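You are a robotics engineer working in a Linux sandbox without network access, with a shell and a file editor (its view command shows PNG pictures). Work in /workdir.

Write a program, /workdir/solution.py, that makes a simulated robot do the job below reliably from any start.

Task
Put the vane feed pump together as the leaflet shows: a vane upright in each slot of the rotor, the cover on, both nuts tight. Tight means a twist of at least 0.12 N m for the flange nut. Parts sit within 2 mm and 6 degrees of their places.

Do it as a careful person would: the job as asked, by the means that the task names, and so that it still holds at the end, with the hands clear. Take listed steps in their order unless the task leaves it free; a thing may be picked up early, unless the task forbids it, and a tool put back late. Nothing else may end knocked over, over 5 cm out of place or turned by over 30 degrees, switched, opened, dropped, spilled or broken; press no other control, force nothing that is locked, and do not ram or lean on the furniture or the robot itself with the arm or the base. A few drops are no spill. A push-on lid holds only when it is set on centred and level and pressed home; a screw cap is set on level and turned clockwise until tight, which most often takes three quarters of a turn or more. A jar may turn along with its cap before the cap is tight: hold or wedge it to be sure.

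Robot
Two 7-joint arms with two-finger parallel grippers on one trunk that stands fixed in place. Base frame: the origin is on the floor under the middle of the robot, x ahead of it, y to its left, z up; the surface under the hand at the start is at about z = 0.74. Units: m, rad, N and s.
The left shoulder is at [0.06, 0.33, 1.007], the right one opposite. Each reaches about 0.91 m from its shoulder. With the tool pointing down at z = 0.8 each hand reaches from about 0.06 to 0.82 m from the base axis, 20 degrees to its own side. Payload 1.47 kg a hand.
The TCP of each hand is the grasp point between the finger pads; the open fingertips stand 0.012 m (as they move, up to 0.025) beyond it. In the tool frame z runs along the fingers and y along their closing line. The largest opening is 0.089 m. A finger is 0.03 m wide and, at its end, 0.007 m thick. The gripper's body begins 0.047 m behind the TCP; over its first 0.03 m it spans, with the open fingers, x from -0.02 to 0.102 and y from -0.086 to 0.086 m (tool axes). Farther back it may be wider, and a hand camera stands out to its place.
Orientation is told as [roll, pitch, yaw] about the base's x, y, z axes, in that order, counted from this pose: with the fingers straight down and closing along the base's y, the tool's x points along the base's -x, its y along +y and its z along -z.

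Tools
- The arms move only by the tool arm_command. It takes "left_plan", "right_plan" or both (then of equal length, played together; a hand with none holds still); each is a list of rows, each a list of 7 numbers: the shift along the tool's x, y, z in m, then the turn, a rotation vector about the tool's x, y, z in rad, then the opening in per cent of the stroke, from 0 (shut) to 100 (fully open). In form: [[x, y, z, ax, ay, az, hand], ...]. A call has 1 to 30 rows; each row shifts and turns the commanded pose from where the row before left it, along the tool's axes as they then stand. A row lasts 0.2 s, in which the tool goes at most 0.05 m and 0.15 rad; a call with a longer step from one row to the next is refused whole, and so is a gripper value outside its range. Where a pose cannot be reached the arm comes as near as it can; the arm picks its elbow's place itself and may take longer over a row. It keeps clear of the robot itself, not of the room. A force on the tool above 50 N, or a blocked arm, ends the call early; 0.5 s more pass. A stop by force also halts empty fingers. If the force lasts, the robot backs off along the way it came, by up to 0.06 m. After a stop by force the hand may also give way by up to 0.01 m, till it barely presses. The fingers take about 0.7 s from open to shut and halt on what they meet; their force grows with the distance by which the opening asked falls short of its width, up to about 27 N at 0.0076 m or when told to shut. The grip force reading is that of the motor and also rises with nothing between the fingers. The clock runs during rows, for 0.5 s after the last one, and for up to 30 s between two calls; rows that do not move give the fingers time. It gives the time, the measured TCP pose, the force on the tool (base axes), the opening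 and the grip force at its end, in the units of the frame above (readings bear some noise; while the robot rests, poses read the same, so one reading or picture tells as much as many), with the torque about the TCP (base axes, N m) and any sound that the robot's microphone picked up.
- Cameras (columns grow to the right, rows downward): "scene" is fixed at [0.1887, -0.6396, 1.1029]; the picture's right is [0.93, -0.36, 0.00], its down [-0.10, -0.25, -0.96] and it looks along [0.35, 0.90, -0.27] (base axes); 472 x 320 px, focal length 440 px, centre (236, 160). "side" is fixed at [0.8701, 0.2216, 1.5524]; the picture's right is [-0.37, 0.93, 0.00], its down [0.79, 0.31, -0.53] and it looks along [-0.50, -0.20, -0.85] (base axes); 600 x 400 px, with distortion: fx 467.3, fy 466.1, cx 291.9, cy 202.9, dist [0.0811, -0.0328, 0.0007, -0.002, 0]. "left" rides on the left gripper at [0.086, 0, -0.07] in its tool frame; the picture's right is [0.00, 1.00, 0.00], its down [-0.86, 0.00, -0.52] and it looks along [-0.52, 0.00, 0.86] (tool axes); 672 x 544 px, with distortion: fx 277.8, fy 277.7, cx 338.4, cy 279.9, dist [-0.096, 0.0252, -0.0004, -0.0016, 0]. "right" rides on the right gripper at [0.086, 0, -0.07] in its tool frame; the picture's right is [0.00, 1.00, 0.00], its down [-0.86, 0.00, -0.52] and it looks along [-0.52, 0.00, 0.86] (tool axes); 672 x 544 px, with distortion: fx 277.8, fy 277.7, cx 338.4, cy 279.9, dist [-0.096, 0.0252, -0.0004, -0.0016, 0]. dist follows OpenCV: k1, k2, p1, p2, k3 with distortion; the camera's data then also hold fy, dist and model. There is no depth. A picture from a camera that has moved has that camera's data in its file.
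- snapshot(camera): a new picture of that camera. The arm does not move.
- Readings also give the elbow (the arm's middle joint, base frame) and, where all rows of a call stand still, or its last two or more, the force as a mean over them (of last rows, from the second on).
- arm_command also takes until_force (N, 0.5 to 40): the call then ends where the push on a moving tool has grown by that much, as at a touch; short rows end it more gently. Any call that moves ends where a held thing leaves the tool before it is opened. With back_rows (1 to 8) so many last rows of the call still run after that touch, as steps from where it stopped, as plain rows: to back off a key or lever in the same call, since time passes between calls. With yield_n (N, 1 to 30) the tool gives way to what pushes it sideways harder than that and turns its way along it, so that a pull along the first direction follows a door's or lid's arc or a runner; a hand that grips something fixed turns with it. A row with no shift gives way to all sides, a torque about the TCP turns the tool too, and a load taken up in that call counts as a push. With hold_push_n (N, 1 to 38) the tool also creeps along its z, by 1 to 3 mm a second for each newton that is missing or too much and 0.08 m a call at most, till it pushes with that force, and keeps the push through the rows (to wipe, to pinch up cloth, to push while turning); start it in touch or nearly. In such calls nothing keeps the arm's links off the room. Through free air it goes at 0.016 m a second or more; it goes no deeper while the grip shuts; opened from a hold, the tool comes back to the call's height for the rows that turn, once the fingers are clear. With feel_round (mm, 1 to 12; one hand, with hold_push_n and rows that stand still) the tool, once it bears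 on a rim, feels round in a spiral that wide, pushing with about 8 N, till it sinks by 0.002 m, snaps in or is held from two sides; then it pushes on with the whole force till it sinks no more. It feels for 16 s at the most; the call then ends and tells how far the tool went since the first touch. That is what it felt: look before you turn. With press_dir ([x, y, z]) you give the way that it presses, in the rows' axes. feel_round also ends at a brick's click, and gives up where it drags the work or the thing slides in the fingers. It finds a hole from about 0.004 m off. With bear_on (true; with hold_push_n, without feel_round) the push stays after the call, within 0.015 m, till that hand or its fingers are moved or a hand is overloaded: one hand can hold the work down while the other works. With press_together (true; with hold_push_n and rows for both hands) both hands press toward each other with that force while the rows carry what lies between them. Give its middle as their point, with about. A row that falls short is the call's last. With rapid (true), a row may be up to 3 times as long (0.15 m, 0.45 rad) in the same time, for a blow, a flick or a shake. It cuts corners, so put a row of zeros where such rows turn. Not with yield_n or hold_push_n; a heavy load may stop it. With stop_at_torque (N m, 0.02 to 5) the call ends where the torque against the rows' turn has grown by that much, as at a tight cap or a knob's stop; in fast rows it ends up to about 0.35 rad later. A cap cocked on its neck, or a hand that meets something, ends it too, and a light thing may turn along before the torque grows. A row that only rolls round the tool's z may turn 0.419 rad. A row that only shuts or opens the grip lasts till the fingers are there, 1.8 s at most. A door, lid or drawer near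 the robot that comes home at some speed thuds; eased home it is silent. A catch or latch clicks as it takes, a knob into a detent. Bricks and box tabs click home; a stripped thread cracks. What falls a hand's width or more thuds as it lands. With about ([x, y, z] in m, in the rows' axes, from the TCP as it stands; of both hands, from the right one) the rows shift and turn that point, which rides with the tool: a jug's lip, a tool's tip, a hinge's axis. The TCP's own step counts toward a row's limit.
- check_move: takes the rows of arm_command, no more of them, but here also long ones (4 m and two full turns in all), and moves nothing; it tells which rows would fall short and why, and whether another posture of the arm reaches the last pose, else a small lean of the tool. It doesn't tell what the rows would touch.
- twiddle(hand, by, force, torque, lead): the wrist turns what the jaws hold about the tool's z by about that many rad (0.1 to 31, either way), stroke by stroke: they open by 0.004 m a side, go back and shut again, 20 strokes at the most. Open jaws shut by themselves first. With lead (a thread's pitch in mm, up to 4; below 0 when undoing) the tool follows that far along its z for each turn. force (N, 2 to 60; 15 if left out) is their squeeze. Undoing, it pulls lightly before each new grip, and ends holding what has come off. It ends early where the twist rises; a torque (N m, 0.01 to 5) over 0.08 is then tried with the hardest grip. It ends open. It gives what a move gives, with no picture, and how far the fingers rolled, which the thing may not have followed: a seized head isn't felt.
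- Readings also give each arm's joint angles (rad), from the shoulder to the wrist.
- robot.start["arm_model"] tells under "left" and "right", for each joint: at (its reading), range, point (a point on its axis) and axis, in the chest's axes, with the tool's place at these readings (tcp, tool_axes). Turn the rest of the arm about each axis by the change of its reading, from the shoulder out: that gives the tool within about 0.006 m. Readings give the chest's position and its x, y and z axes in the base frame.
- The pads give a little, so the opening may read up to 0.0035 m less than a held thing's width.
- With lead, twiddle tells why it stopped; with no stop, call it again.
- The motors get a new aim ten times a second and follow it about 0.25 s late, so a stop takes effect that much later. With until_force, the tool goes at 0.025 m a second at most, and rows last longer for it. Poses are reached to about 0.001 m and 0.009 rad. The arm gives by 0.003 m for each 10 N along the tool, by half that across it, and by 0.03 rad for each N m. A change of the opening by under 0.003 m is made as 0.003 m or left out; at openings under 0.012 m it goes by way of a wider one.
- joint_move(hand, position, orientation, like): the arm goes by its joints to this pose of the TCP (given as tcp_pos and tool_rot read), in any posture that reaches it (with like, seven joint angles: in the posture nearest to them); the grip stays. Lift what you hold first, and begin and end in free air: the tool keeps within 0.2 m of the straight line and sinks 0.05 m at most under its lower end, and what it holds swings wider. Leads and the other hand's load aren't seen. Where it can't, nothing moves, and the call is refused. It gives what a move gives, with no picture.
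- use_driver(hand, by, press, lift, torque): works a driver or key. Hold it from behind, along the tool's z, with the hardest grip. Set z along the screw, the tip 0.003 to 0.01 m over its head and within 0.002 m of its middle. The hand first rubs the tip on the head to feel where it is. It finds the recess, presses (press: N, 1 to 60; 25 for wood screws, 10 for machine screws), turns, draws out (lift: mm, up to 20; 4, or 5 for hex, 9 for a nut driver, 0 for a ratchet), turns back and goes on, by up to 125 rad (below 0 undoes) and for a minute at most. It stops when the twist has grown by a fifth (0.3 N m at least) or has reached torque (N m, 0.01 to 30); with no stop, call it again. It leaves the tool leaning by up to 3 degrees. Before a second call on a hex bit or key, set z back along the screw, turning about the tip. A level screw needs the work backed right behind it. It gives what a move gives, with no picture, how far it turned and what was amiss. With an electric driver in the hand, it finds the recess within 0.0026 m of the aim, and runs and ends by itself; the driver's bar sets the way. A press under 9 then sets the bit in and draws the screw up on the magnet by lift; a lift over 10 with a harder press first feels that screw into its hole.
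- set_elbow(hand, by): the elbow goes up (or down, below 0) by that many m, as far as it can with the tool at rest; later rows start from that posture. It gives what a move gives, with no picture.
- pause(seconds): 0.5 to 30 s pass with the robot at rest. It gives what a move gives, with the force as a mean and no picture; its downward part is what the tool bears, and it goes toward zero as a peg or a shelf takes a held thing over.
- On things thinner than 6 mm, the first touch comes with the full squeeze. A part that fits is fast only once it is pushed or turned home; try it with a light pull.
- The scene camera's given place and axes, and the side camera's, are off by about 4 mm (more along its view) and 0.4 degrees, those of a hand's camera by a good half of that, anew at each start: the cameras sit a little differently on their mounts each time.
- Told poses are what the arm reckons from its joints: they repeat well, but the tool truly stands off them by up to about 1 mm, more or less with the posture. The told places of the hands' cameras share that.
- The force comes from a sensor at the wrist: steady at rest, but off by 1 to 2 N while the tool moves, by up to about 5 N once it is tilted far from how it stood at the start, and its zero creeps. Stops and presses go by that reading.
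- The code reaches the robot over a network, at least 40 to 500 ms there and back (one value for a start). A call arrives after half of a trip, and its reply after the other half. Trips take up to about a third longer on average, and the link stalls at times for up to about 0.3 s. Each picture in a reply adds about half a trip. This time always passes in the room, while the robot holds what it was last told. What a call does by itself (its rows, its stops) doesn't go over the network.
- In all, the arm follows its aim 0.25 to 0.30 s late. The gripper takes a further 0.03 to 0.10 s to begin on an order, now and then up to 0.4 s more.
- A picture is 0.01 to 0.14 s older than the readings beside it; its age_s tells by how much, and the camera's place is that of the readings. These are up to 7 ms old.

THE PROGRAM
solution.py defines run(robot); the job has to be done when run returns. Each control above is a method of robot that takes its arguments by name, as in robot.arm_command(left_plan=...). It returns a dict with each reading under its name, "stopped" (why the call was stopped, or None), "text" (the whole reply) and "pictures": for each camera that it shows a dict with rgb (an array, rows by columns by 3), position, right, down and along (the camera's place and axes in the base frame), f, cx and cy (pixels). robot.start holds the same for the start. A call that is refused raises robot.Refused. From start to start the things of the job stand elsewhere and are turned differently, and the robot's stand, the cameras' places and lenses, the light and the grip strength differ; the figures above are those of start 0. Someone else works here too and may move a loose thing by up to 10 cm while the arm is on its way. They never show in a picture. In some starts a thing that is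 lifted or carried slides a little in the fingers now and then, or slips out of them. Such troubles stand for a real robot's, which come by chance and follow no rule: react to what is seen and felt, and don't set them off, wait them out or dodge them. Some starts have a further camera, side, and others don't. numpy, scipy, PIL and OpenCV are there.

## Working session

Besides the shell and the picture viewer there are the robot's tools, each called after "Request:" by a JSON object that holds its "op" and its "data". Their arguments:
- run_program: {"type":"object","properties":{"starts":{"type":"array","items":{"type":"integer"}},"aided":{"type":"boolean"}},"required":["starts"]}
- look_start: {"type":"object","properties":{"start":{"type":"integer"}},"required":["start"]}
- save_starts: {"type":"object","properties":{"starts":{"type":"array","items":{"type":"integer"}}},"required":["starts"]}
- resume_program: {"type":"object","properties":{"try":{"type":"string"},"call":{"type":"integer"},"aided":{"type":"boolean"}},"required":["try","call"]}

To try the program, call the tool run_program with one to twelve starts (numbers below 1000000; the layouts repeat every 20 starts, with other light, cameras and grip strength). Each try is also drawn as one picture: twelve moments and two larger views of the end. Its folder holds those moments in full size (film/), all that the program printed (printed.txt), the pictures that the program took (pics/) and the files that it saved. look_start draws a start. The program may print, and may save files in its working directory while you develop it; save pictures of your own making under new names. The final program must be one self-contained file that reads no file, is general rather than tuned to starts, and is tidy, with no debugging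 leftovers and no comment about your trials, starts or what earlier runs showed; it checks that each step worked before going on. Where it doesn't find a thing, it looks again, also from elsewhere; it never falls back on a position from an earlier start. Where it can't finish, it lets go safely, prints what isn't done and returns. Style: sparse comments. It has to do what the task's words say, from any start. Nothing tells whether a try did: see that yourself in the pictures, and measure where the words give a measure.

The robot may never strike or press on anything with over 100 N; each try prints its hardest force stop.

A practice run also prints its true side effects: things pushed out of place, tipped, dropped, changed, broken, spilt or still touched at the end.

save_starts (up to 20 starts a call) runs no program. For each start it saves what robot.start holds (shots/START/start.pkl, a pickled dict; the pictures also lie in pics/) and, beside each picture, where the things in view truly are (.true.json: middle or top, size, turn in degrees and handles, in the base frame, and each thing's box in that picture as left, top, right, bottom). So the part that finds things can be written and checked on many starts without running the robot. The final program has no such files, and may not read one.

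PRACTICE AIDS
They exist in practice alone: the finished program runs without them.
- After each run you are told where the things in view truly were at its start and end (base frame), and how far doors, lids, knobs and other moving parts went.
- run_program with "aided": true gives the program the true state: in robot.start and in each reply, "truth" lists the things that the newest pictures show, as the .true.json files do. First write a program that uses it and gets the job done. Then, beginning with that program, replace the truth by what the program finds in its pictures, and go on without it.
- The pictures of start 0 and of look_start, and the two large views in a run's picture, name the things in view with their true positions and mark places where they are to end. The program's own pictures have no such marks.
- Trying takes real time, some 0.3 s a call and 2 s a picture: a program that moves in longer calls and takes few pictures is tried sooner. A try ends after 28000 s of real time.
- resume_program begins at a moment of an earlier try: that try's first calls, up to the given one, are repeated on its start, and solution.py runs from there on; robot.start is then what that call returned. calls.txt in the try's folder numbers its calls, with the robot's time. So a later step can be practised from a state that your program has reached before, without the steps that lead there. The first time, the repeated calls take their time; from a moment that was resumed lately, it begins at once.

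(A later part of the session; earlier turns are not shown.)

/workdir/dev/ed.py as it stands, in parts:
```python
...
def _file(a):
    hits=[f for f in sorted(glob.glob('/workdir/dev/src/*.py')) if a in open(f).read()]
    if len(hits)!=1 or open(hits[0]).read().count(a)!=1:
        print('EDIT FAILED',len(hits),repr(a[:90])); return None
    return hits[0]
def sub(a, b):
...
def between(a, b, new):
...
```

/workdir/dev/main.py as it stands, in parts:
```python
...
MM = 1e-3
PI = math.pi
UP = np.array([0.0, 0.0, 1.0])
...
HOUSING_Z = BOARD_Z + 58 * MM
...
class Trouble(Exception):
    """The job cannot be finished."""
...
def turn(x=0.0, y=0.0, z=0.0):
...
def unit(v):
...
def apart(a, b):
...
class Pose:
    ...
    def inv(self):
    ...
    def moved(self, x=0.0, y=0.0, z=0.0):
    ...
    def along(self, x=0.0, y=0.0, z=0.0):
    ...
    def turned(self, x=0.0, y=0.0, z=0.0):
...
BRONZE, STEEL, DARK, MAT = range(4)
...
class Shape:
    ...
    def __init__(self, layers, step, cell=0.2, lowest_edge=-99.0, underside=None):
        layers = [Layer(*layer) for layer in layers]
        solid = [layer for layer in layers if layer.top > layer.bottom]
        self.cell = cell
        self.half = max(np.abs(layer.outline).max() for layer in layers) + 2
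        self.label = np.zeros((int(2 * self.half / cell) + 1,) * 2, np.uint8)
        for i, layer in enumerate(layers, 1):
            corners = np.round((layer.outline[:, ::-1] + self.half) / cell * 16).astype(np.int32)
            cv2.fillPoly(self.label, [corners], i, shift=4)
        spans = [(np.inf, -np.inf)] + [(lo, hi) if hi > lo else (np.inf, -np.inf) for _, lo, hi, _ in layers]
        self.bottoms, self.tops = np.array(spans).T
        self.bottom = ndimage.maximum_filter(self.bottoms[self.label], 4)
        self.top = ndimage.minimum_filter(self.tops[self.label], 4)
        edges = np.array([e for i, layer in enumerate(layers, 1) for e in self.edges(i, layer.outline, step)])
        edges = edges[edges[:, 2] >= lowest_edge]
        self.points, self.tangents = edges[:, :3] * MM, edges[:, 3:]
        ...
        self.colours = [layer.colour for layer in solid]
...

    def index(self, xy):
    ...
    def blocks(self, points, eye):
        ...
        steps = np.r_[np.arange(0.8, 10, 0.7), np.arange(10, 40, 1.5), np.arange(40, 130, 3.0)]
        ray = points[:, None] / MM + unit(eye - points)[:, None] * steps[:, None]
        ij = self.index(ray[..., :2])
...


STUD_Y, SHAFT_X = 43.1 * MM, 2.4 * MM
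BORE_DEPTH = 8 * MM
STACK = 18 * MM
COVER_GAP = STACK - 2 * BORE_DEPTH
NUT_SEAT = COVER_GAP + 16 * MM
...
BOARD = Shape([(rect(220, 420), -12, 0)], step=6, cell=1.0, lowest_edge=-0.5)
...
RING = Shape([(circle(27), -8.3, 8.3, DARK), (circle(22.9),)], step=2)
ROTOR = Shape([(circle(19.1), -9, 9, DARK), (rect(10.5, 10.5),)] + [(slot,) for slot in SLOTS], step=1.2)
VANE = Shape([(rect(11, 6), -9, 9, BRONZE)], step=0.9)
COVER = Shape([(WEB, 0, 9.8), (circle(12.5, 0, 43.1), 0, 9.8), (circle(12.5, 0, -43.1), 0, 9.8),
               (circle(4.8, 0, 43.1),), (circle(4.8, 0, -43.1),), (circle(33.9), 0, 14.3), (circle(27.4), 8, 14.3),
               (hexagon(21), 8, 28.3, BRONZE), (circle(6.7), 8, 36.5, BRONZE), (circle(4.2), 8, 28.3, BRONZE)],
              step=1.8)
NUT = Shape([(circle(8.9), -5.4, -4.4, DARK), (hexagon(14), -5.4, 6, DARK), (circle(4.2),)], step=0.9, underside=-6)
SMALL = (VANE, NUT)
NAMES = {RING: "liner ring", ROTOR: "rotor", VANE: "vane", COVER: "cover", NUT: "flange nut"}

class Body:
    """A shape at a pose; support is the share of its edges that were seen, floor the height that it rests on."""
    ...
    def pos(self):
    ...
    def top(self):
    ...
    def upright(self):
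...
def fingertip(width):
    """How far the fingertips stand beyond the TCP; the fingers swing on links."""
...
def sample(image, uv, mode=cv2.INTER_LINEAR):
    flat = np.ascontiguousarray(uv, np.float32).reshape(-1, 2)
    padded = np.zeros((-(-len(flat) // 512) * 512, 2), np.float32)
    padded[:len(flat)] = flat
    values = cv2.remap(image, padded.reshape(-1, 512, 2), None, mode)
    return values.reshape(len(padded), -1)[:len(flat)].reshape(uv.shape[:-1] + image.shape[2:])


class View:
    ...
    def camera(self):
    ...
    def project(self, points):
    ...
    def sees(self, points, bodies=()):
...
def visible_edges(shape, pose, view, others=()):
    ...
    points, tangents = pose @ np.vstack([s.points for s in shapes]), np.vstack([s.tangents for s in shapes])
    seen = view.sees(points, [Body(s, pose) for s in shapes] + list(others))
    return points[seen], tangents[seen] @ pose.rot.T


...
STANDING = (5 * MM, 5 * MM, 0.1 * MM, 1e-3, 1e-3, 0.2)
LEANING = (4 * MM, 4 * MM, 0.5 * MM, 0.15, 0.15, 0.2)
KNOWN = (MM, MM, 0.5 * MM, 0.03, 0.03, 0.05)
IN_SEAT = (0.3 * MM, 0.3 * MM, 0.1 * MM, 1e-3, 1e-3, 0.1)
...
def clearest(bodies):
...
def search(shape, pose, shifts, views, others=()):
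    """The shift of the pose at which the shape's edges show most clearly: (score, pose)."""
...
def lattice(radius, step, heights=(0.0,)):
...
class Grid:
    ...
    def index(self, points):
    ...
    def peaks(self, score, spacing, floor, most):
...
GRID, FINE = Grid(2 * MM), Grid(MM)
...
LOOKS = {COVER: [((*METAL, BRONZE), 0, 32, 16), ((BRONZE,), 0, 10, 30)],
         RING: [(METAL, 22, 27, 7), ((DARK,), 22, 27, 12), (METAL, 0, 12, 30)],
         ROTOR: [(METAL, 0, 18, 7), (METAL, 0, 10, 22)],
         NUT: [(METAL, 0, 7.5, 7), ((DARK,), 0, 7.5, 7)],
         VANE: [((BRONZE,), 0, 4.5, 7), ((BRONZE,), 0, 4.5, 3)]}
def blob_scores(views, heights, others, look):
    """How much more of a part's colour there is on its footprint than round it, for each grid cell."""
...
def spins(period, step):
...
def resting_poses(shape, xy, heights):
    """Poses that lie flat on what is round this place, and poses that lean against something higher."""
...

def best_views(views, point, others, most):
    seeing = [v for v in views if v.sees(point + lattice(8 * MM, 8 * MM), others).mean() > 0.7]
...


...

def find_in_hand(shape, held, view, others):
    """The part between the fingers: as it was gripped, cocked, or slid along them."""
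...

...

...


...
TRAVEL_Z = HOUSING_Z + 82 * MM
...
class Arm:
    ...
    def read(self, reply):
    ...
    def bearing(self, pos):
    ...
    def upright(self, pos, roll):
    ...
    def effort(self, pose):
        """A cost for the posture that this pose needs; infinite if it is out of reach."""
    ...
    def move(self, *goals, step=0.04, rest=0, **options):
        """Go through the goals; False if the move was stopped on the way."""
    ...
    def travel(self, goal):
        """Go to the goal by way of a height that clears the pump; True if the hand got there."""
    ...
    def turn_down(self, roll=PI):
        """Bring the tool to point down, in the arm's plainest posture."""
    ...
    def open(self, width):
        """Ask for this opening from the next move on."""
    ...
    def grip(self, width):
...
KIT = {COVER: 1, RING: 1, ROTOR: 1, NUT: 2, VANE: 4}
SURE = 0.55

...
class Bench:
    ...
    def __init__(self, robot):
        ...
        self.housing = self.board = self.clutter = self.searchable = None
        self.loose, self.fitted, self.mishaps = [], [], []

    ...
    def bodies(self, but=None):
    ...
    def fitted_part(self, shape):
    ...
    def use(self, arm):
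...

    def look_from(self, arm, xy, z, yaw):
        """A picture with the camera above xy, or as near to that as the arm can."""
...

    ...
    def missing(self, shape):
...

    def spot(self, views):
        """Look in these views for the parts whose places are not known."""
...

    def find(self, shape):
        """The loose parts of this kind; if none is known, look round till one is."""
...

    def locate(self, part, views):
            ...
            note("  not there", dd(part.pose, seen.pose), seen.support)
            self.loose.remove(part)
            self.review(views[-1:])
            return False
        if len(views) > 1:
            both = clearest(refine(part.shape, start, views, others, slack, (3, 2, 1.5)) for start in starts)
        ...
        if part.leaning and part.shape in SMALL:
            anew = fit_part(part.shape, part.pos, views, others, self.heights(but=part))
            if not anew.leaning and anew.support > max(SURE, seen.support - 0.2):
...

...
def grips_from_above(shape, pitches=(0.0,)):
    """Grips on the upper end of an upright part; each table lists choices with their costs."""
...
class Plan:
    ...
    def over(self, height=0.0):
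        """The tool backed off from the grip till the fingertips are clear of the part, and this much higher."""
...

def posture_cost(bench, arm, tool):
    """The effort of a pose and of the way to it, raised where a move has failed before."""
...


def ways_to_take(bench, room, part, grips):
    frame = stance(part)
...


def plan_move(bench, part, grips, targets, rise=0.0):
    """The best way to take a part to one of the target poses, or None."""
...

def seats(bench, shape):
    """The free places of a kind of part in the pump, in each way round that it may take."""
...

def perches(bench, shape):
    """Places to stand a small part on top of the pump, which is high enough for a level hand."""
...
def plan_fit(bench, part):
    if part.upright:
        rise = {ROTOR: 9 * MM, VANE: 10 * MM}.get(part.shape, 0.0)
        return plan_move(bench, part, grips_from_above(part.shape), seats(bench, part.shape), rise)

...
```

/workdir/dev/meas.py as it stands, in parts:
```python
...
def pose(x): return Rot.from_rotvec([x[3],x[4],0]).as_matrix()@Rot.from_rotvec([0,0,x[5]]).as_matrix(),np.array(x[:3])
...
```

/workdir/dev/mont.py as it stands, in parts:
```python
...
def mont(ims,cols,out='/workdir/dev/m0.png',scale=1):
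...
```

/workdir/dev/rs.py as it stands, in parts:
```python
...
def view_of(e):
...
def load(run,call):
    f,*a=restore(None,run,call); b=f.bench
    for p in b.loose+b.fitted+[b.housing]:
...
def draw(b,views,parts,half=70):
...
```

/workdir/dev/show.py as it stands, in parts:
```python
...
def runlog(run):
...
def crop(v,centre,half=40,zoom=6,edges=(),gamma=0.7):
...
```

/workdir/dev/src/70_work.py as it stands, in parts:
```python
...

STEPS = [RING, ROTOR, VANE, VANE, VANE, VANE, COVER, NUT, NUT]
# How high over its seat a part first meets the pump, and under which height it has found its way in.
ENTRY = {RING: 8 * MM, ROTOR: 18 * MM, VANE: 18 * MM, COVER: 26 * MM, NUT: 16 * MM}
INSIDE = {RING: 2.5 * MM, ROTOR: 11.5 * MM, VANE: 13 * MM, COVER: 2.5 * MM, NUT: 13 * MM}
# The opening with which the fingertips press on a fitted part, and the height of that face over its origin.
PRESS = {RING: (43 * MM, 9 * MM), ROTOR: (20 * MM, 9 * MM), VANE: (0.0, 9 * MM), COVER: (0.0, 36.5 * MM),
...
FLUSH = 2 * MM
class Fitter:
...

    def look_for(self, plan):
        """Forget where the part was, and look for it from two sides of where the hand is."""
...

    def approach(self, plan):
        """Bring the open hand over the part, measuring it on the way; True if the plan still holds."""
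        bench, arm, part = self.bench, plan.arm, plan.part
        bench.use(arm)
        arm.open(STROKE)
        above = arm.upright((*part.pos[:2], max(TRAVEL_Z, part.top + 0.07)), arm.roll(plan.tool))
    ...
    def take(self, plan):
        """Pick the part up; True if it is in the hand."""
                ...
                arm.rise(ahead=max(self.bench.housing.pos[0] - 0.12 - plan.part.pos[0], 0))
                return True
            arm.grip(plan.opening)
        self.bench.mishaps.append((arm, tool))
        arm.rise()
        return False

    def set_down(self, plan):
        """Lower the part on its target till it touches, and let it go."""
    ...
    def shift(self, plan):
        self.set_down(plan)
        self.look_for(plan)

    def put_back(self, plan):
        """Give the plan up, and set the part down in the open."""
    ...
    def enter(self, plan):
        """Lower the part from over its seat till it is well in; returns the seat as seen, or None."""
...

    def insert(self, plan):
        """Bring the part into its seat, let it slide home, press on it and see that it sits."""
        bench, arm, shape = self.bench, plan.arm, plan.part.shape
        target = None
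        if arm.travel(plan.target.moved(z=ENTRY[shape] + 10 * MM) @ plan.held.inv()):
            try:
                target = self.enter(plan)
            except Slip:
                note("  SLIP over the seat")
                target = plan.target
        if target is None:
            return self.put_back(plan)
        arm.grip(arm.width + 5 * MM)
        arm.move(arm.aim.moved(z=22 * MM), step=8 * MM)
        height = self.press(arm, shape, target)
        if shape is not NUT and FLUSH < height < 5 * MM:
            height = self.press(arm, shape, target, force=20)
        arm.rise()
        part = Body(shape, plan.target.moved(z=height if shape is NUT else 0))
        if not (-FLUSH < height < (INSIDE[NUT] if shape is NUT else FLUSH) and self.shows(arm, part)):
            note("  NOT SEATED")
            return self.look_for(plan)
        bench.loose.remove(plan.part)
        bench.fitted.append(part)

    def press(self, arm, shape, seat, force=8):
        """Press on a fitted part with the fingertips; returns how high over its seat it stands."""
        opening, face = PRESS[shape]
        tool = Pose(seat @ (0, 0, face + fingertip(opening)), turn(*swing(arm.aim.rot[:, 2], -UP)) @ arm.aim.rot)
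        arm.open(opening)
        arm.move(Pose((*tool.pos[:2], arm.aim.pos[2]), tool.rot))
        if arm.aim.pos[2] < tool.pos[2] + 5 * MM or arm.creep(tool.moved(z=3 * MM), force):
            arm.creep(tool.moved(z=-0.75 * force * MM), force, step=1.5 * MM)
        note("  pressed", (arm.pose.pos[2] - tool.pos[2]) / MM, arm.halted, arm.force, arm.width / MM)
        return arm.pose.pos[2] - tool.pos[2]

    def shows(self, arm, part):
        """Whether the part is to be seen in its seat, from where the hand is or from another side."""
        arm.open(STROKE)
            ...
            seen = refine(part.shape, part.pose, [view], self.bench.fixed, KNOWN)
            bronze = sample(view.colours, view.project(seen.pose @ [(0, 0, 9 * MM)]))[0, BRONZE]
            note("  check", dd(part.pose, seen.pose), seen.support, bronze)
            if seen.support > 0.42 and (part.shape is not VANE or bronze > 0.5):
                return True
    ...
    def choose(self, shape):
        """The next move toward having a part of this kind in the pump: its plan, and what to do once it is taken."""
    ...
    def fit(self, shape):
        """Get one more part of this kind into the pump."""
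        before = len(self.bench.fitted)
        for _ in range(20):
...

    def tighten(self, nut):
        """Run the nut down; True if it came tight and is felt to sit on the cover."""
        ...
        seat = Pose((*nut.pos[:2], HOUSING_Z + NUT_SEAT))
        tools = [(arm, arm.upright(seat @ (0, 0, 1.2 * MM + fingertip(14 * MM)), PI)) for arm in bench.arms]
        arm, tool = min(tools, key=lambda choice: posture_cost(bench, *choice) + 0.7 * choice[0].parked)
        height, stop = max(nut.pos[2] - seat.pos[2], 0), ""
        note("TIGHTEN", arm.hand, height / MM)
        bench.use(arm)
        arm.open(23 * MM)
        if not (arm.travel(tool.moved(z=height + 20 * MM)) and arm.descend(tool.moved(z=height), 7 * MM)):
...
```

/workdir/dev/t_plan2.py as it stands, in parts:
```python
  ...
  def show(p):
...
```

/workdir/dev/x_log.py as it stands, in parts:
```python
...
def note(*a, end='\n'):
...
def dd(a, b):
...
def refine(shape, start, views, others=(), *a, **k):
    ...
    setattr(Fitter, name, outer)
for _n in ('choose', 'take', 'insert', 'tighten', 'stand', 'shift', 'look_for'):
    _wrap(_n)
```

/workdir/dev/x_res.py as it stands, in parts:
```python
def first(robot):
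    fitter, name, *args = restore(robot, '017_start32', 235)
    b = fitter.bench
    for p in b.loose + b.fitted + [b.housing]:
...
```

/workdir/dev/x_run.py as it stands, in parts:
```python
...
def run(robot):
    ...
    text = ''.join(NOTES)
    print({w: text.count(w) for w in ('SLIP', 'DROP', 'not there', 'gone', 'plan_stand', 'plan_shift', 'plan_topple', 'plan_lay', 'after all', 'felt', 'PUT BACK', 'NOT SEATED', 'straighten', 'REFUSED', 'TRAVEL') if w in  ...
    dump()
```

View /workdir/dev/m0.png

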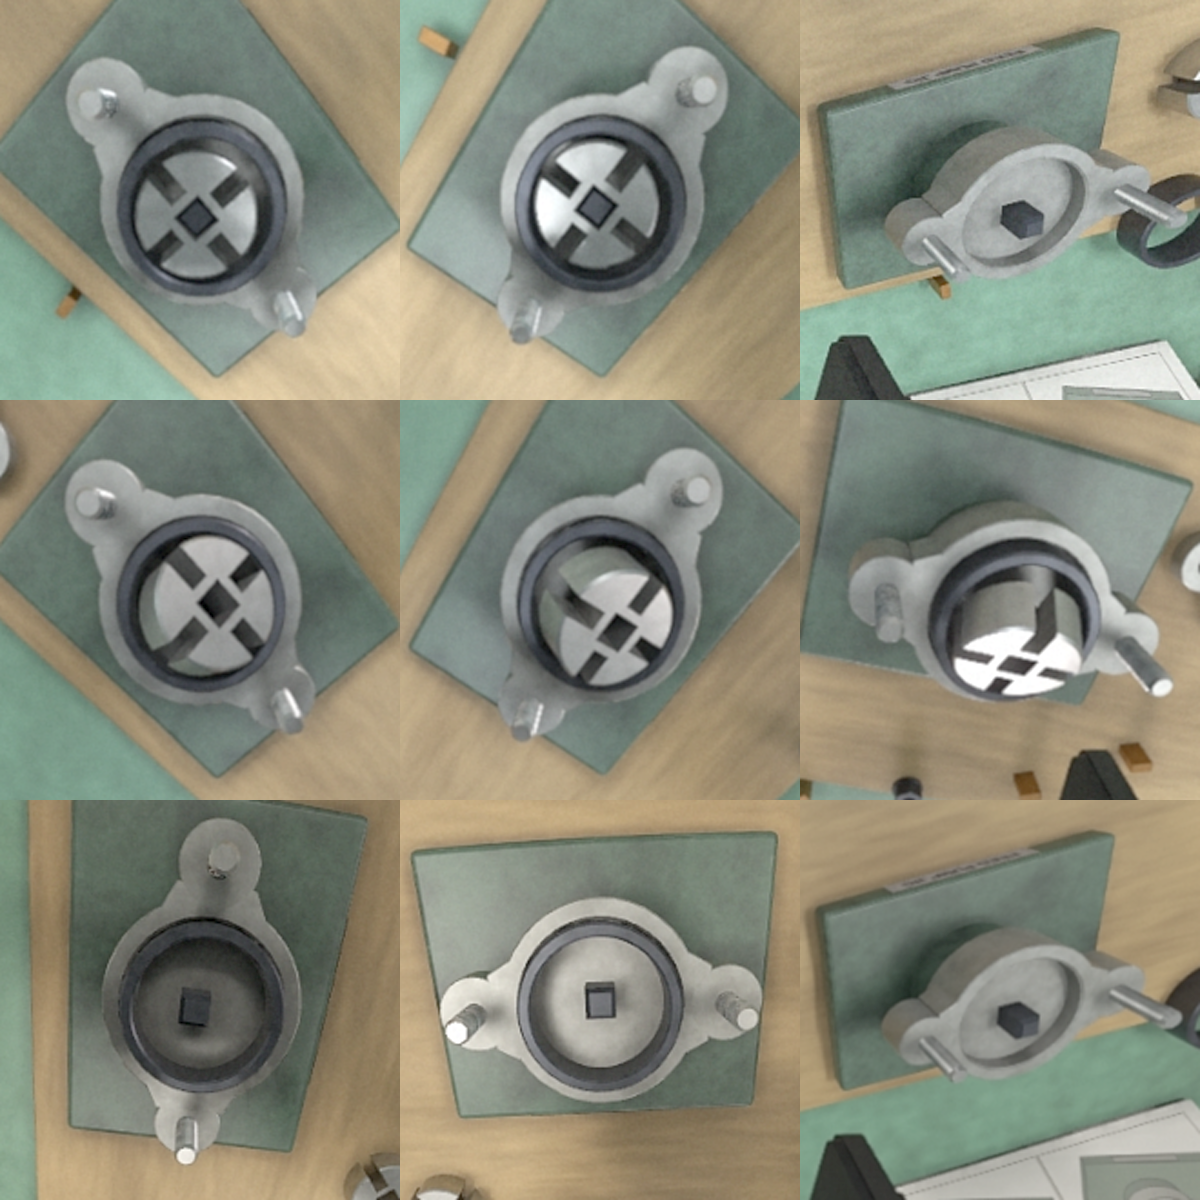

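```bash
cd /workdir/dev; cp -r src src_v2; cat > e1.py <<'E'
from ed import *
between('''        ray = points[:, None] / MM + unit''','''STUD_Y, SHAFT_X''','''        return self.contains(points[:, None] + unit(eye - points)[:, None] * steps[:, None] * MM).any(1)

    def contains(self, points):
        ij, z = self.index(points[..., :2] / MM), points[..., 2] / MM
        return (z < self.top[ij] - 0.1) & (z > self.bottom[ij] + 0.1)


''')
sub('''NAMES = {''','''STEPS = [RING, ROTOR, VANE, VANE, VANE, VANE, COVER, NUT, NUT]
# How high over its seat a part first meets the pump, and under which height it has found its way in.
ENTRY = {RING: 8 * MM, ROTOR: 18 * MM, VANE: 18 * MM, COVER: 26 * MM, NUT: 16 * MM}
INSIDE = {RING: 2.5 * MM, ROTOR: 11.5 * MM, VANE: 13 * MM, COVER: 2.5 * MM, NUT: 13 * MM}
NAMES = {''')
between('''STEPS = [RING, ROTOR, VANE, VANE, VANE, VANE, COVER, NUT, NUT]
# How high over its seat a part first meets the pump, and under which height it has found its way in.
ENTRY = {RING: 8 * MM, ROTOR: 18 * MM, VANE: 18 * MM, COVER: 26 * MM, NUT: 16 * MM}
INSIDE = {RING: 2.5 * MM, ROTOR: 11.5 * MM, VANE: 13 * MM, COVER: 2.5 * MM, NUT: 13 * MM}
# The opening''','''# The opening with''','')
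sub('''KNOWN = (''','''COCKED = (3 * MM, 3 * MM, 2 * MM, 0.15, 0.15, 0.2)
KNOWN = (''')
between('def best_views','def find_in_hand','''def seated_poses(shape, seats):
    """Poses of a part that has fallen into one of these seats, and of one that has stuck on the way in."""
    home = [seat.moved(z=7.5 * MM) @ Pose(rot=spin) for seat in seats for spin in spins(60, 15)] if shape is NUT else seats
    leans = [np.eye(3)] + [turn(*spin[0] * lean) for spin in spins(360, 45) for lean in (0.18, 0.36)]
    stuck = [Pose(seat.pos + UP * height, lean @ turn(z=spin) @ seat.rot)
             for seat in seats for height in np.arange(3 * MM, ENTRY[shape] + 3 * MM, 4 * MM) for lean in leans
             for spin in ((0,) if shape in (RING, VANE) else (-0.4, -0.2, 0, 0.2, 0.4))]
    return home, stuck


def best_views(views, point, others, most):
    seeing = [v for v in views if v.sees(point + lattice(8 * MM, 8 * MM), others).mean() > 0.7]
    return sorted(seeing, key=lambda v: np.linalg.norm(v.camera.pos - point))[:most]


def overlap(part, solids):
    """The share of a part's edges that lie well inside other things."""
    points = (part.pose @ part.shape.points[::3])[:, None] + 1.5 * MM * np.vstack([np.eye(3), -np.eye(3)])
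    return sum(solid.shape.contains(solid.pose.inv() @ points).all(1).mean() for solid in solids)


def lack_of_bronze(part, views, others):
    if part.shape is not VANE:
        return 0.0
    points = part.pose @ (VANE.points * (0.55, 0.4, 0.93))
    bronze = np.concatenate([sample(v.colours, v.project(points))[v.sees(points, others), BRONZE] for v in views])
    return max(0.75 - bronze.sum() / (len(bronze) + 1), 0.0)


''')
between('''    def spot(self, views):''','''    def find(self, shape):''','''    def seats(self, shape):
        """The free places of a kind of part in the pump, if it is that part's turn."""
        housing = self.housing.pose
        middle = housing.along(z=STACK / 2 - BORE_DEPTH)
        if shape not in STEPS[len(self.fitted):][:1]:
            places = []
        elif shape is VANE:
            slots = [self.fitted[1].pose.turned(z=k * PI / 2) for k in range(4)]
            places = [s.along(x=(14.2 if s.rot[:, 0] @ housing.rot[:, 0] > 0.7 else 14.7) * MM) for s in slots]
        elif shape is NUT:
            places = [housing.along(y=side * STUD_Y, z=NUT_SEAT) for side in (1, -1)]
        else:
            places = [{RING: middle, ROTOR: middle.along(x=SHAFT_X), COVER: housing.along(z=COVER_GAP)}[shape]]
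        return [p for p in places if all(apart(p.pos, b.pos) > 8 * MM for b in self.fitted if b.shape is shape)]

    def best_fit(self, shape, poses, views, slack):
        """The part as it shows best, starting from these poses, with less support for what speaks against it."""
        others, big = self.bodies(), shape not in SMALL
        solids = others + [Body(BOARD, self.board)]
        shifts = lattice(0 if slack is IN_SEAT else (10 if big else 5) * MM, MM)
        tried = [search(shape, pose, shifts, views[:3], others) for pose in poses]
        tried = sorted(tried, key=lambda t: -t[0])[:60]
        tried.sort(key=lambda t: t[0] * (3 * overlap(Body(shape, t[1]), solids) - 1))
        parts = [refine(shape, pose, views, others, slack, (5, 4) * big + (3, 2, 2, 1.5)) for _, pose in tried[:6]]
        for part in parts:
            part.leaning = slack in (LEANING, COCKED)
            part.support -= (3 * overlap(part, solids) + lack_of_bronze(part, views, others) + 0.1 * (len(views) == 1)
                             + 0.08 * sum(np.linalg.norm(part.pos - pos) < 4 * MM for pos in self.phantoms))
        return clearest(parts + [Body(shape, Pose())])

    def fit_part(self, shape, xy, views):
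        """The likeliest of the poses that a part can have at this place."""
        heights = self.heights()
        views = best_views(views, np.array([*xy, heights[FINE.index(xy)] + 7 * MM]), self.bodies(), 4)
        flat, leaning = resting_poses(shape, xy, heights)
        home, stuck = seated_poses(shape, [seat for seat in self.seats(shape) if apart(seat.pos, xy) < shape.radius])
        best, margin = Body(shape, Pose()), 0.1 if shape in SMALL else 0.02
        for poses, slack, lead in ((home, IN_SEAT, 0), (flat, STANDING, 0.1 * bool(home)), (stuck, COCKED, margin),
                                   (leaning, LEANING, margin)):
            if views and best.support < 0.72:
                part = self.best_fit(shape, poses, views, slack)
                note("     ", len(poses), part.pos / MM, round(math.degrees(part.pose.tilt)), part.support) if poses else 0
                best = part if part.support > best.support + lead else best
        return best

    def suspects(self, shape, views):
        """The places where these views suggest a part of this kind."""
        for look in LOOKS[shape]:
            scores = blob_scores(views, self.heights(), self.bodies(), look) * self.searchable
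            yield from GRID.peaks(scores, 12 * MM, 0.25, self.missing(shape) + 2)
        yield from (seat.pos[:2] for seat in self.seats(shape))

    def spot(self, views):
        """Look in these views for the parts whose places are not known."""
        for shape in filter(self.missing, KIT):
            for xy in self.suspects(shape, views):
                note("    try", NAMES[shape], xy / MM)
                part = self.fit_part(shape, xy, views)
                if part.support > SURE and all(np.linalg.norm(part.pos - body.pos) > 6 * MM
                                               for body in self.loose + self.fitted if body.shape is shape):
                    self.loose.append(part)
                    note("  spot", NAMES[shape], part.pos / MM, math.degrees(part.pose.tilt), part.support, part.leaning)
                    if not self.missing(shape):
                        break

''')
sub('''        self.loose, self.fitted, self.mishaps = [], [], []''','''        self.loose, self.fitted, self.mishaps, self.phantoms = [], [], [], []''')
sub('''            self.loose.remove(part)
            self.review(views[-1:])''','''            self.loose.remove(part)
            self.phantoms.append(part.pos)
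            self.review(views[-1:])''')
between('''            anew = fit_part(''','''        return True

    def review''','''            self.loose.remove(part)
            anew = self.fit_part(part.shape, part.pos[:2], views)
            self.loose.append(anew if anew.support > SURE and not anew.leaning else part)
''')
sub('''        return True

    def review''','''        return part in self.loose

    def review''')
between('def seats(bench, shape):','def perches','')
sub('''        rise = {ROTOR: 9 * MM, VANE: 10 * MM}.get(part.shape, 0.0)
        return plan_move(bench, part, grips_from_above(part.shape), seats(bench, part.shape), rise)''','''        ways = spins(360, {RING: 15, ROTOR: 90, NUT: 30}.get(part.shape, 180))
        targets = [seat @ Pose(rot=way) for seat in bench.seats(part.shape) for way in ways]
        rise = {ROTOR: 9 * MM, VANE: 10 * MM}.get(part.shape, 0.0)
        return plan_move(bench, part, grips_from_above(part.shape), targets, rise)''')
between('''    def look_for(self, plan):''','''    def approach''','''    def look_for(self, arm, part):
        """Forget where the part was, and look for it from two sides of where the hand is."""
        bench, spot = self.bench, arm.pose @ (0, 0, fingertip(arm.width))
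        bench.loose.remove(part)
        if arm.aim.pos[2] < TRAVEL_Z - 8 * MM:
            arm.rise()
        if arm.aim.tilt < 2:
            arm.turn_down()
        yaw = arm.bearing(spot) + arm.side * float(np.clip(arm.joints[6] + PI, 1.3, 2 * PI - 1.3))
        bench.review([bench.look_from(arm, (spot - turn(z=a) @ (0.04, 0, 0))[:2], HOUSING_Z + 0.11, a)
                      for a in (yaw - 0.8, yaw + 0.8)])

''')
sub('''            arm.grip(plan.opening)
        self.bench.mishaps.append((arm, tool))
        arm.rise()
        return False''','''            self.bench.phantoms.append(plan.part.pos)
            arm.grip(plan.opening)
        self.bench.mishaps.append((arm, tool))
        arm.move(plan.over(), step=5 * MM)
        self.look_for(arm, plan.part)
        return False''')
sub('''        self.set_down(plan)
        self.look_for(plan)''','''        self.set_down(plan)
        self.look_for(plan.arm, plan.part)''')
between('''    def insert(self, plan):''','''    def press(self''','''    def insert(self, plan):
        """Bring the part into its seat and let it slide home."""
        arm = plan.arm
        seen = arm.travel(plan.target.moved(z=ENTRY[plan.part.shape] + 10 * MM) @ plan.held.inv()) and self.enter(plan)
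        if not seen:
            return self.put_back(plan)
        arm.grip(arm.width + 5 * MM)
        arm.move(arm.aim.moved(z=22 * MM), step=8 * MM)
        self.settle(arm, plan.part, plan.target, seen)

    def settle(self, arm, part, seat, seen):
        """Press on the part in its seat, which this arm sees at seen; it is fitted if it feels and looks so."""
        shape = part.shape
        height = self.press(arm, shape, seen)
        if shape is not NUT and FLUSH < height < 5 * MM:
            height = self.press(arm, shape, seen, force=20)
        arm.rise()
        fitted = Body(shape, seat.moved(z=height if shape is NUT else 0))
        if -FLUSH < height < (INSIDE[NUT] if shape is NUT else FLUSH) and self.shows(arm, fitted):
            self.bench.loose.remove(part)
            self.bench.fitted.append(fitted)
        else:
            note("  NOT SEATED")
            self.look_for(arm, part)

    def push_home(self, shape):
        """Finish the fitting of a part that lies in its seat; False if there is none."""
        bench = self.bench
        for part, seat in itertools.product(bench.find(shape), bench.seats(shape)):
            if apart(part.pos, seat.pos) < 2 * MM and part.pos[2] - seat.pos[2] < INSIDE[shape] and part.pose.tilt < 0.1:
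                note("PUSH HOME", NAMES[shape], dd(seat, part.pose))
                arm, tool = bench.hand_over((*seat.pos[:2], TRAVEL_Z + 10 * MM))
                arm.travel(tool)
                self.settle(arm, part, seat, seat)
                return True
        return False

''')
sub('''            bronze = sample(view.colours, view.project(seen.pose @ [(0, 0, 9 * MM)]))[0, BRONZE]
            note("  check", dd(part.pose, seen.pose), seen.support, bronze)
            if seen.support > 0.42 and (part.shape is not VANE or bronze > 0.5):''','''            note("  check", dd(part.pose, seen.pose), seen.support, lack_of_bronze(seen, [view], self.bench.fixed))
            if seen.support > 0.42 and lack_of_bronze(seen, [view], self.bench.fixed) < 0.3:''')
between('''        before = len(self.bench.fitted)''','''    def tighten''','''        before, pushed = len(self.bench.fitted), False
        for _ in range(24):
            pushed = not pushed and self.push_home(shape)
            if not pushed:
                self.plan, action = self.choose(shape)
                try:
                    if self.take(self.plan):
                        action(self.plan)
                except Slip:
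                    note("  SLIP", self.plan.arm.pose.pos / MM)
                    self.look_for(self.plan.arm, self.plan.part)
            if len(self.bench.fitted) > before:
                return
        raise Trouble(f"the {NAMES[shape]} does not go in")

''')
between('''        tools = [(arm, arm.upright(seat @''','''        height, stop =''','''        arm, tool = bench.hand_over(seat @ (0, 0, 1.2 * MM + fingertip(14 * MM)))
''')
sub('''        bench.use(arm)
        arm.open(23 * MM)''','''        arm.open(23 * MM)''')
between('def posture_cost','def ways_to_take','')
sub('''    def look_from(self, arm''','''    def posture_cost(self, arm, tool):
        """The effort of a pose and of the way to it, raised where a move has failed before."""
        history = sum((1 + (who is arm)) * (0.7 + 2 * (np.linalg.norm(old.rot - tool.rot) < 0.5))
                      for who, old in self.mishaps if apart(old.pos, tool.pos) < 20 * MM)
        return history + max(arm.effort(tool), arm.effort(tool.moved(z=max(0.02, TRAVEL_Z - tool.pos[2]))))

    def hand_for(self, pos):
        """The better arm for pointing down at this place, with the other one out of its way, and its pose there."""
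        arm, tool = min(((arm, arm.upright(pos, PI)) for arm in self.arms),
                        key=lambda choice: self.posture_cost(*choice) + 0.7 * choice[0].parked)
        self.use(arm)
        return arm, tool

    def look_from(self, arm''')
import glob
for f in glob.glob('src/*.py'):
    s=open(f).read()
    s=s.replace('bench.hand_over(','bench.hand_for(').replace('posture_cost(bench, ','bench.posture_cost(').replace('self.fitted[1].pose','self.fitted_part(ROTOR).pose')
    open(f,'w').write(s)
E
python3 e1.py; sed -i "s/'after all'/'PUSH HOME'/" x_run.py; sed -i "s/'look_for')/'look_for', 'push_home')/" x_log.py
sed -i "s/^    b = fitter.bench/    b = fitter.bench; vars(b).setdefault('phantoms', [])/" res; sed -i "s/f,\*a=restore(None,run,call); b=f.bench/f,*a=restore(None,run,call); b=f.bench; vars(b).setdefault('phantoms',[])/" rs.py
python3 build.py x_log.py x_run.py x_drop.py; head -12 src/70_work.py; grep -n '^STEPS\|^ENTRY' src/*
cat > t1.py <<'E'
exec(open('rs.py').read())
import sys
for run,call,ks in (('020_start35',60,(16,17)),('020_start14',59,(16,17)),('020_start2',66,(20,21)),('020_start37',82,None)):
    import glob
    C=sorted(pickle.load(open(glob.glob(f'/workdir/runs/{run}*/checks.pkl')[0],'rb')))
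    call=min(C,key=lambda c:abs(c-call))
    f,name,plan=load(run,call); b=f.bench; L,F=runlog(run)
    if ks is None:
        import re; t=open(glob.glob(f'/workdir/runs/{run}*/log.txt')[0]).read(); k=int(re.search(rf'<{call}>.*?\[v(\d+)\]',t,re.S).group(1)); ks=(k,k+1)
    print(run,call,name,ks); b.loose.remove(plan.part)
    t=time.time(); b.review([view_of(L[k]) for k in ks]); print(round(time.time()-t,1),'s')
E
python3 t1.py
```

```text
# ---------------------------------------------------------------- the job

# The opening with which the fingertips press on a fitted part, and the height of that face over its origin.
PRESS = {RING: (43 * MM, 9 * MM), ROTOR: (20 * MM, 9 * MM), VANE: (0.0, 9 * MM), COVER: (0.0, 36.5 * MM),
         NUT: (10 * MM, 6 * MM)}
FLUSH = 2 * MM


class Fitter:
    def __init__(self, robot):
        self.robot, self.bench = robot, Bench(robot)
        self.plan, self.tight = None, 0
src/20_models.py:110:STEPS = [RING, ROTOR, VANE, VANE, VANE, VANE, COVER, NUT, NUT]
src/20_models.py:112:ENTRY = {RING: 8 * MM, ROTOR: 18 * MM, VANE: 18 * MM, COVER: 26 * MM, NUT: 16 * MM}
020_start35 60 look_for (16, 17)
    try rotor [478.  24.]
      21 [467.36  18.82 784.6 ] 90 0.29
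      360 [476.33  26.51 786.64] 68 0.77
  spot rotor [476.33  26.51 786.64] 67.51 0.77 True
3.7 s
020_start14 59 look_for (16, 17)
    try rotor [526. -26.]
      21 [520.68 -35.95 784.61] 90 0.27
      315 [522.9  -24.61 786.55] 68 0.83
  spot rotor [522.9  -24.61 786.55] 68.04 0.83 True
3.2 s
020_start2 66 look_for (20, 21)
    try liner ring [518.  -8.]
      38 [511.64  -6.73 837.02] 90 0.33
      50 [510.09 -10.37 836.72] 52 0.27
    try liner ring [496. -26.]
      1 [494.57 -23.79 810.97] 0 0.69
      38 [494.31 -23.89 824.09] 0 0.43
      34 [494.52 -23.72 810.7 ] 1 0.73
  spot liner ring [494.52 -23.72 810.7 ] 1.02 0.73 True
2.7 s
020_start37 82 look_for (20, 21)
    try vane [548.  60.]
      1 [547.53  60.76 811.  ] 0 0.79
  spot vane [547.53  60.76 811.  ] 0.0 0.79 False
0.3 s
```

```bash
cd /workdir/dev; cat > t1.py <<'E'
exec(open('rs.py').read())
import show,mont
ims=[]
for run,call,ks in (('020_start35',60,(16,17,18)),('020_start14',59,(16,17,18))):
    f,name,plan=load(run,call); b=f.bench; L,F=runlog(run)
    b.loose.remove(plan.part); V=[view_of(L[k]) for k in ks]
    b.review(V[:2]); p=b.loose[-1]
    E=[visible_edges(p.shape,p.pose,v,b.bodies(p))[0] for v in V]; print([len(e) for e in E],len(p.shape.points),overlap(p,b.bodies(p)))
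    ims+=[show.crop(v,p.pos,50,4,[e]) for v,e in zip(V,E)]
mont.mont(ims,3)
E
python3 t1.py | grep -v '   '
```

```text
  spot rotor [476.33  26.51 786.64] 67.51 0.77 True
[224, 235, 242] 378 0.0
  spot rotor [522.9  -24.61 786.55] 68.04 0.83 True
[204, 225, 238] 378 0.0
```

View /workdir/dev/m0.png

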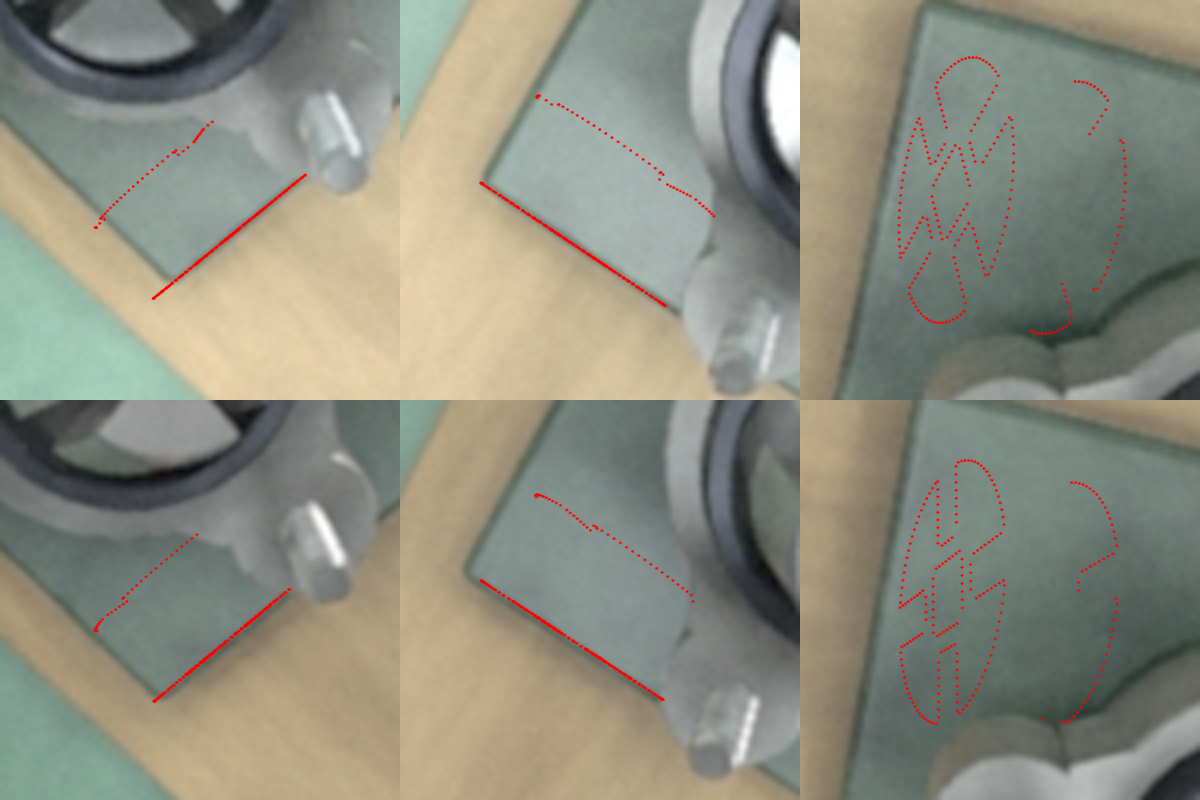

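```bash
cd /workdir/dev; cat > e1.py <<'E'
from ed import *
sub('''    seen = view.sees(points, [Body(s, pose) for s in shapes] + list(others))
    return''','''    seen = np.flatnonzero(view.sees(points, [Body(s, pose) for s in shapes] + list(others)))
    seen = seen[np.sort(np.unique(view.project(points[seen]) // 1.5 @ (1, 4096), return_index=True)[1])]
    return''')
sub('''        self.cell = cell
        self.half''','''        self.cell, self.step = cell, step * MM
        self.half''')
sub('''def lack_of_bronze''','''def outlines(view, bodies):
    """Marks the pixels that lie on the edges of these bodies."""
    marks = np.zeros(view.clear.shape, np.uint8)
    for body in bodies:
        points, tangents = visible_edges(body.shape, body.pose, view, [b for b in bodies if b is not body])
        ends = np.stack([view.project(points + tangents * body.shape.step * way) for way in (-0.5, 0.5)], 1)
        cv2.polylines(marks, list(np.round(ends).astype(np.int32)), False, 1, 2)
    return marks


def borrowed(part, views, marks, others):
    """The share of a part's visible edges that lie on marked ones."""
    return np.mean([0, *(mark for view, image in zip(views, marks) for mark in sample(
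        image, view.project(visible_edges(part.shape, part.pose, view, others)[0]), cv2.INTER_NEAREST))])


def lack_of_bronze''')
sub('''        for part in parts:
            part.leaning = slack in (LEANING, COCKED)
''','''        marks = [outlines(view, solids) for view in views if parts and slack is not IN_SEAT]
        for part in parts:
            part.leaning = slack in (LEANING, COCKED)
            note("         ", part.support, overlap(part, solids), lack_of_bronze(part, views, others), borrowed(part, views, marks, others)) if part is parts[0] else 0
            part.support -= max(borrowed(part, views, marks, others) - 0.25, 0)
''')
between('''    def spot(self, views):''','''    def find(self, shape):''','''    def spot(self, views):
        """Look in these views for the parts whose places are not known."""
        for shape in filter(self.missing, KIT):
            doubtful = []
            for xy in self.suspects(shape, views):
                note("    try", NAMES[shape], xy / MM)
                part = self.fit_part(shape, xy, views)
                (self.accept if part.support > CLEAR else doubtful.append)(part)
                if not self.missing(shape):
                    break
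            for part in sorted(doubtful, key=lambda part: -part.support):
                self.accept(part)

    def accept(self, part):
        known = any(body.shape is part.shape and apart(body.pos, part.pos) < 7 * MM for body in self.loose)
        if part.support > SURE and self.missing(part.shape) and not known:
            self.loose.append(part)
            note("  spot", NAMES[part.shape], part.pos / MM, math.degrees(part.pose.tilt), part.support, part.leaning)

''')
sub('SURE = 0.55','SURE, CLEAR = 0.55, 0.72')
sub('best.support < 0.72','best.support < CLEAR')
sub('''    values = cv2.remap(image, padded''','''    values = cv2.remap(image, padded''')
sub('padded = np.zeros((-(-len(flat) // 512) * 512, 2), np.float32)','padded = np.zeros(((len(flat) // 512 + 1) * 512, 2), np.float32)')
E
python3 e1.py; python3 build.py x_log.py x_run.py x_drop.py
cat > t2.py <<'E'
exec(open('rs.py').read())
import sys,glob,re
def after(run,call):
    f,name,*a=load(run,call); b=f.bench; L,F=runlog(run)
    t=open(glob.glob(f'/workdir/runs/{run}*/log.txt')[0]).read(); k=int(re.search(rf'<{call}>.*?\[v(\d+)\]',t,re.S).group(1))
    print(run,call,name,k); b.loose.remove(a[-1].part if isinstance(a[-1],Plan) else a[-1])
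    V=[view_of(L[k]),view_of(L[k+1])]; t=time.time(); b.review(V); print(round(time.time()-t,1),'s'); return b,V
if __name__=='__main__':
    for a in sys.argv[1:]:
        run,call=a.split(':'); b,V=after(run,int(call))
    if b.loose: draw(b,V,b.loose[-1:],45)
E
python3 t2.py 020_start35:60 020_start2:66 020_start37:82 017_start32:231 020_start14:59; cat t_find.py
```

```text
020_start35 60 look_for 16
    try rotor [478.  24.]
          0.28 0.02 0.0 0.29
      21 [467.56  18.71 784.6 ] 90 0.25
          0.66 0.0 0.0 0.65
      360 [474.22  26.61 786.65] 65 0.31
    try rotor [414.  24.]
          0.34 0.03 0.0 0.39
      21 [405.41  17.46 784.6 ] 90 0.23
          0.64 0.0 0.0 0.62
      315 [420.43  27.29 786.59] 67 0.3
    try rotor [226.  80.]
          0.15 0.0 0.0 0.0
      21 [227.74  71.2  759.1 ] 90 0.09
    try rotor [476.  26.]
          0.28 0.02 0.0 0.35
      21 [467.56  18.71 784.6 ] 90 0.25
          0.64 0.0 0.0 0.59
      315 [474.22  26.61 786.65] 65 0.31
    try rotor [ 622. -202.]
          0.28 0.0 0.0 0.0
      42 [ 628.89 -196.26  759.1 ] 90 0.21
          0.28 0.0 0.0 0.0
      495 [ 624.3  -200.76  792.08] 25 0.31
    try rotor [422.  26.]
          0.36 0.07 0.0 0.38
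      42 [425.85  19.63 774.5 ] 0 0.24
          0.67 0.01 0.0 0.62
      360 [420.43  27.29 786.59] 67 0.3
    try rotor [447.63 -24.38]
          0.82 0.0 0.0 0.0
      1 [447.75 -24.43 810.99] 0 0.82
  spot rotor [447.75 -24.43 810.99] 0.01 0.82 False
14.3 s
020_start2 66 look_for 20
    try liner ring [518.  -8.]
          0.26 0.0 0.0 0.17
      38 [515.64 -11.22 837.01] 90 0.31
          0.22 0.04 0.0 0.2
      50 [510.16 -12.87 836.26] 49 0.27
    try liner ring [496. -26.]
          0.68 0.0 0.0 0.0
      1 [494.57 -23.8  810.97] 0 0.68
          0.35 0.0 0.0 0.25
      38 [494.79 -25.58 818.29] 0 0.35
          0.64 0.0 0.0 0.3
      34 [494.54 -23.72 810.75] 1 0.67
          0.5 0.0 0.0 0.32
      55 [496.45 -24.9  825.28] 14 0.46
    try liner ring [526.  22.]
          0.25 0.0 0.0 0.16
      19 [523.4  16.3 773.8] 0 0.25
          0.4 0.1 0.0 0.2
      45 [523.47  15.89 776.19] 7 0.31
    try liner ring [666. -80.]
          0.18 0.0 0.0 0.0
      38 [665.49 -68.84 802.  ] 90 0.16
          0.3 0.0 0.0 0.0
      55 [667.27 -76.41 800.27] 46 0.24
    try liner ring [532. -10.]
          0.34 0.0 0.0 0.41
      38 [531.09  -4.59 837.  ] 90 0.24
          0.25 0.0 0.0 0.18
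      45 [529.49   0.61 832.91] 37 0.17
    try liner ring [494.61 -24.03]
          0.68 0.0 0.0 0.0
      1 [494.57 -23.8  810.97] 0 0.68
          0.39 0.0 0.0 0.21
      38 [496.51 -24.09 818.27] 0 0.39
          0.64 0.0 0.0 0.3
      34 [494.54 -23.72 810.75] 1 0.67
          0.49 0.0 0.0 0.33
      40 [494.81 -24.44 824.83] 14 0.41
  spot liner ring [494.57 -23.8  810.97] 0.01 0.68 False
7.6 s
020_start37 82 look_for 20
    try vane [548.  60.]
          0.81 0.0 0.0 0.0
      1 [547.37  60.76 811.  ] 0 0.81
  spot vane [547.37  60.76 811.  ] 0.0 0.81 False
0.3 s
017_start32 231 look_for 43
    try cover [ 498. -220.]
          0.27 0.0 0.0 0.03
      60 [ 501.17 -211.44  776.49] 180 0.27
          0.89 0.0 0.0 0.02
      1890 [ 494.73 -218.13  775.49] 155 0.89
  spot cover [ 494.73 -218.13  775.49] 154.79 0.89 True
15.0 s
020_start14 59 look_for 16
    try rotor [526. -26.]
          0.25 0.02 0.0 0.3
      21 [525.76 -34.89 784.6 ] 90 0.21
          0.61 0.0 0.0 0.64
      315 [521.26 -24.66 786.58] 68 0.52
    try rotor [ 466. -124.]
          0.17 0.0 0.0 0.19
      21 [ 466.5  -127.87  784.6 ] 90 0.17
          0.38 0.0 0.0 0.23
      270 [ 474.62 -129.95  786.23] 75 0.49
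    try rotor [ 674. -256.]
          0.8 0.0 0.0 0.0
      42 [ 676.51 -261.08  794.1 ] 90 0.7
          0.57 0.0 0.0 0.0
      405 [ 669.73 -257.25  795.95] 69 0.67
    try rotor [ 674. -234.]
          0.34 0.0 0.0 0.0
      42 [ 682.2  -238.56  794.1 ] 90 0.24
          0.33 0.0 0.0 0.0
      495 [ 665.36 -237.99  797.09] 61 0.23
    try rotor [280.  36.]
          0.18 0.0 0.0 0.0
      21 [276.22  40.43 759.1 ] 90 0.18
    try rotor [497.46 -74.99]
          0.26 0.0 0.0 0.0
      1 [497.01 -74.78 811.  ] 0 0.26
          0.38 0.0 0.0 0.24
      21 [488.2  -74.89 828.29] 0 0.38
          0.93 0.0 0.0 0.28
      425 [493.25 -74.6  823.02] 32 0.9
  spot rotor [493.25 -74.6  823.02] 31.58 0.9 True
14.1 s
from data import *
import main,sys
N=[]
main.note=lambda *a,**k: N.append(a)
res={}
def bench_views(i):
    arms,V=scene(i); a=arms['left']; vs=[v for v in V if v.tag[:3] in('sur','hou')]
    b=Bench.__new__(Bench); b.arms=[arms['right'],arms['left']]; b.housing=Body(HOUSING,Pose(a.H.pos)); b.board=Pose((*a.B.pos[:2],BOARD_Z),level(a.B.pose.rot)); b.fitted=[]; b.mishaps=[]; b.loose=[]
    b.clutter,things=clutter_map(colour_map(vs,TABLE_Z+3*MM,b.fixed),b.board)
    b.searchable=(ndimage.distance_transform_edt(floor_map(b.board) < BOARD_Z - MM) * GRID.cell < 0.16)&~ndimage.binary_dilation(things, iterations=3)
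    return b,vs
if __name__=='__main__':
  for i in [int(a) for a in sys.argv[1:]] or IDS:
    b,vs=bench_views(i); t0=time.time(); N.clear(); b.spot(vs); T=parts(i); out=[]
    for p in b.loose:
        shape=p.shape; t=min((t for t in T if KIND[t['name']] is shape),key=lambda t:apart(t['centre'],p.pos))
        e=(p.pose@np.array([0,0,.0183 if shape is COVER else 0])-t['centre'])*1000; tilt=math.degrees(p.pose.tilt)
        bad=abs(e).max()>1.5 or abs(tilt-t['tilt'])>4
        out.append(f"{NAMES[shape].split()[-1][:2]} {p.support:.2f}"+('L' if p.leaning else '')+(f" !!{e.round(1)} t{tilt:.0f}/{t['tilt']}" if bad else ''))
    out+=['MISSING '+NAMES[s] for s in KIT if b.missing(s)]
    out+=[f'({n[1][:3]} {n[4]:.2f}/{n[5]:.2f})' for n in N if n[0]=='    try' and n[5]<=SURE]
    out+=[f'[{n[1][:3]} {n[4]:.2f}>{n[5]:.2f} {n[6]}]' for n in N if n[0]=='    fit' and n[6] and n[5]>n[4]]
    res[i]=[(KN,p.pose,p.floor) for p in b.loose for KN,S in KIND.items() if S is p.shape]
    print(i,round(time.time()-t0,1),'; '.join(out),flush=True)
  pickle.dump(res,open(f'found_{list(res)[0]}.pkl','wb'))
```

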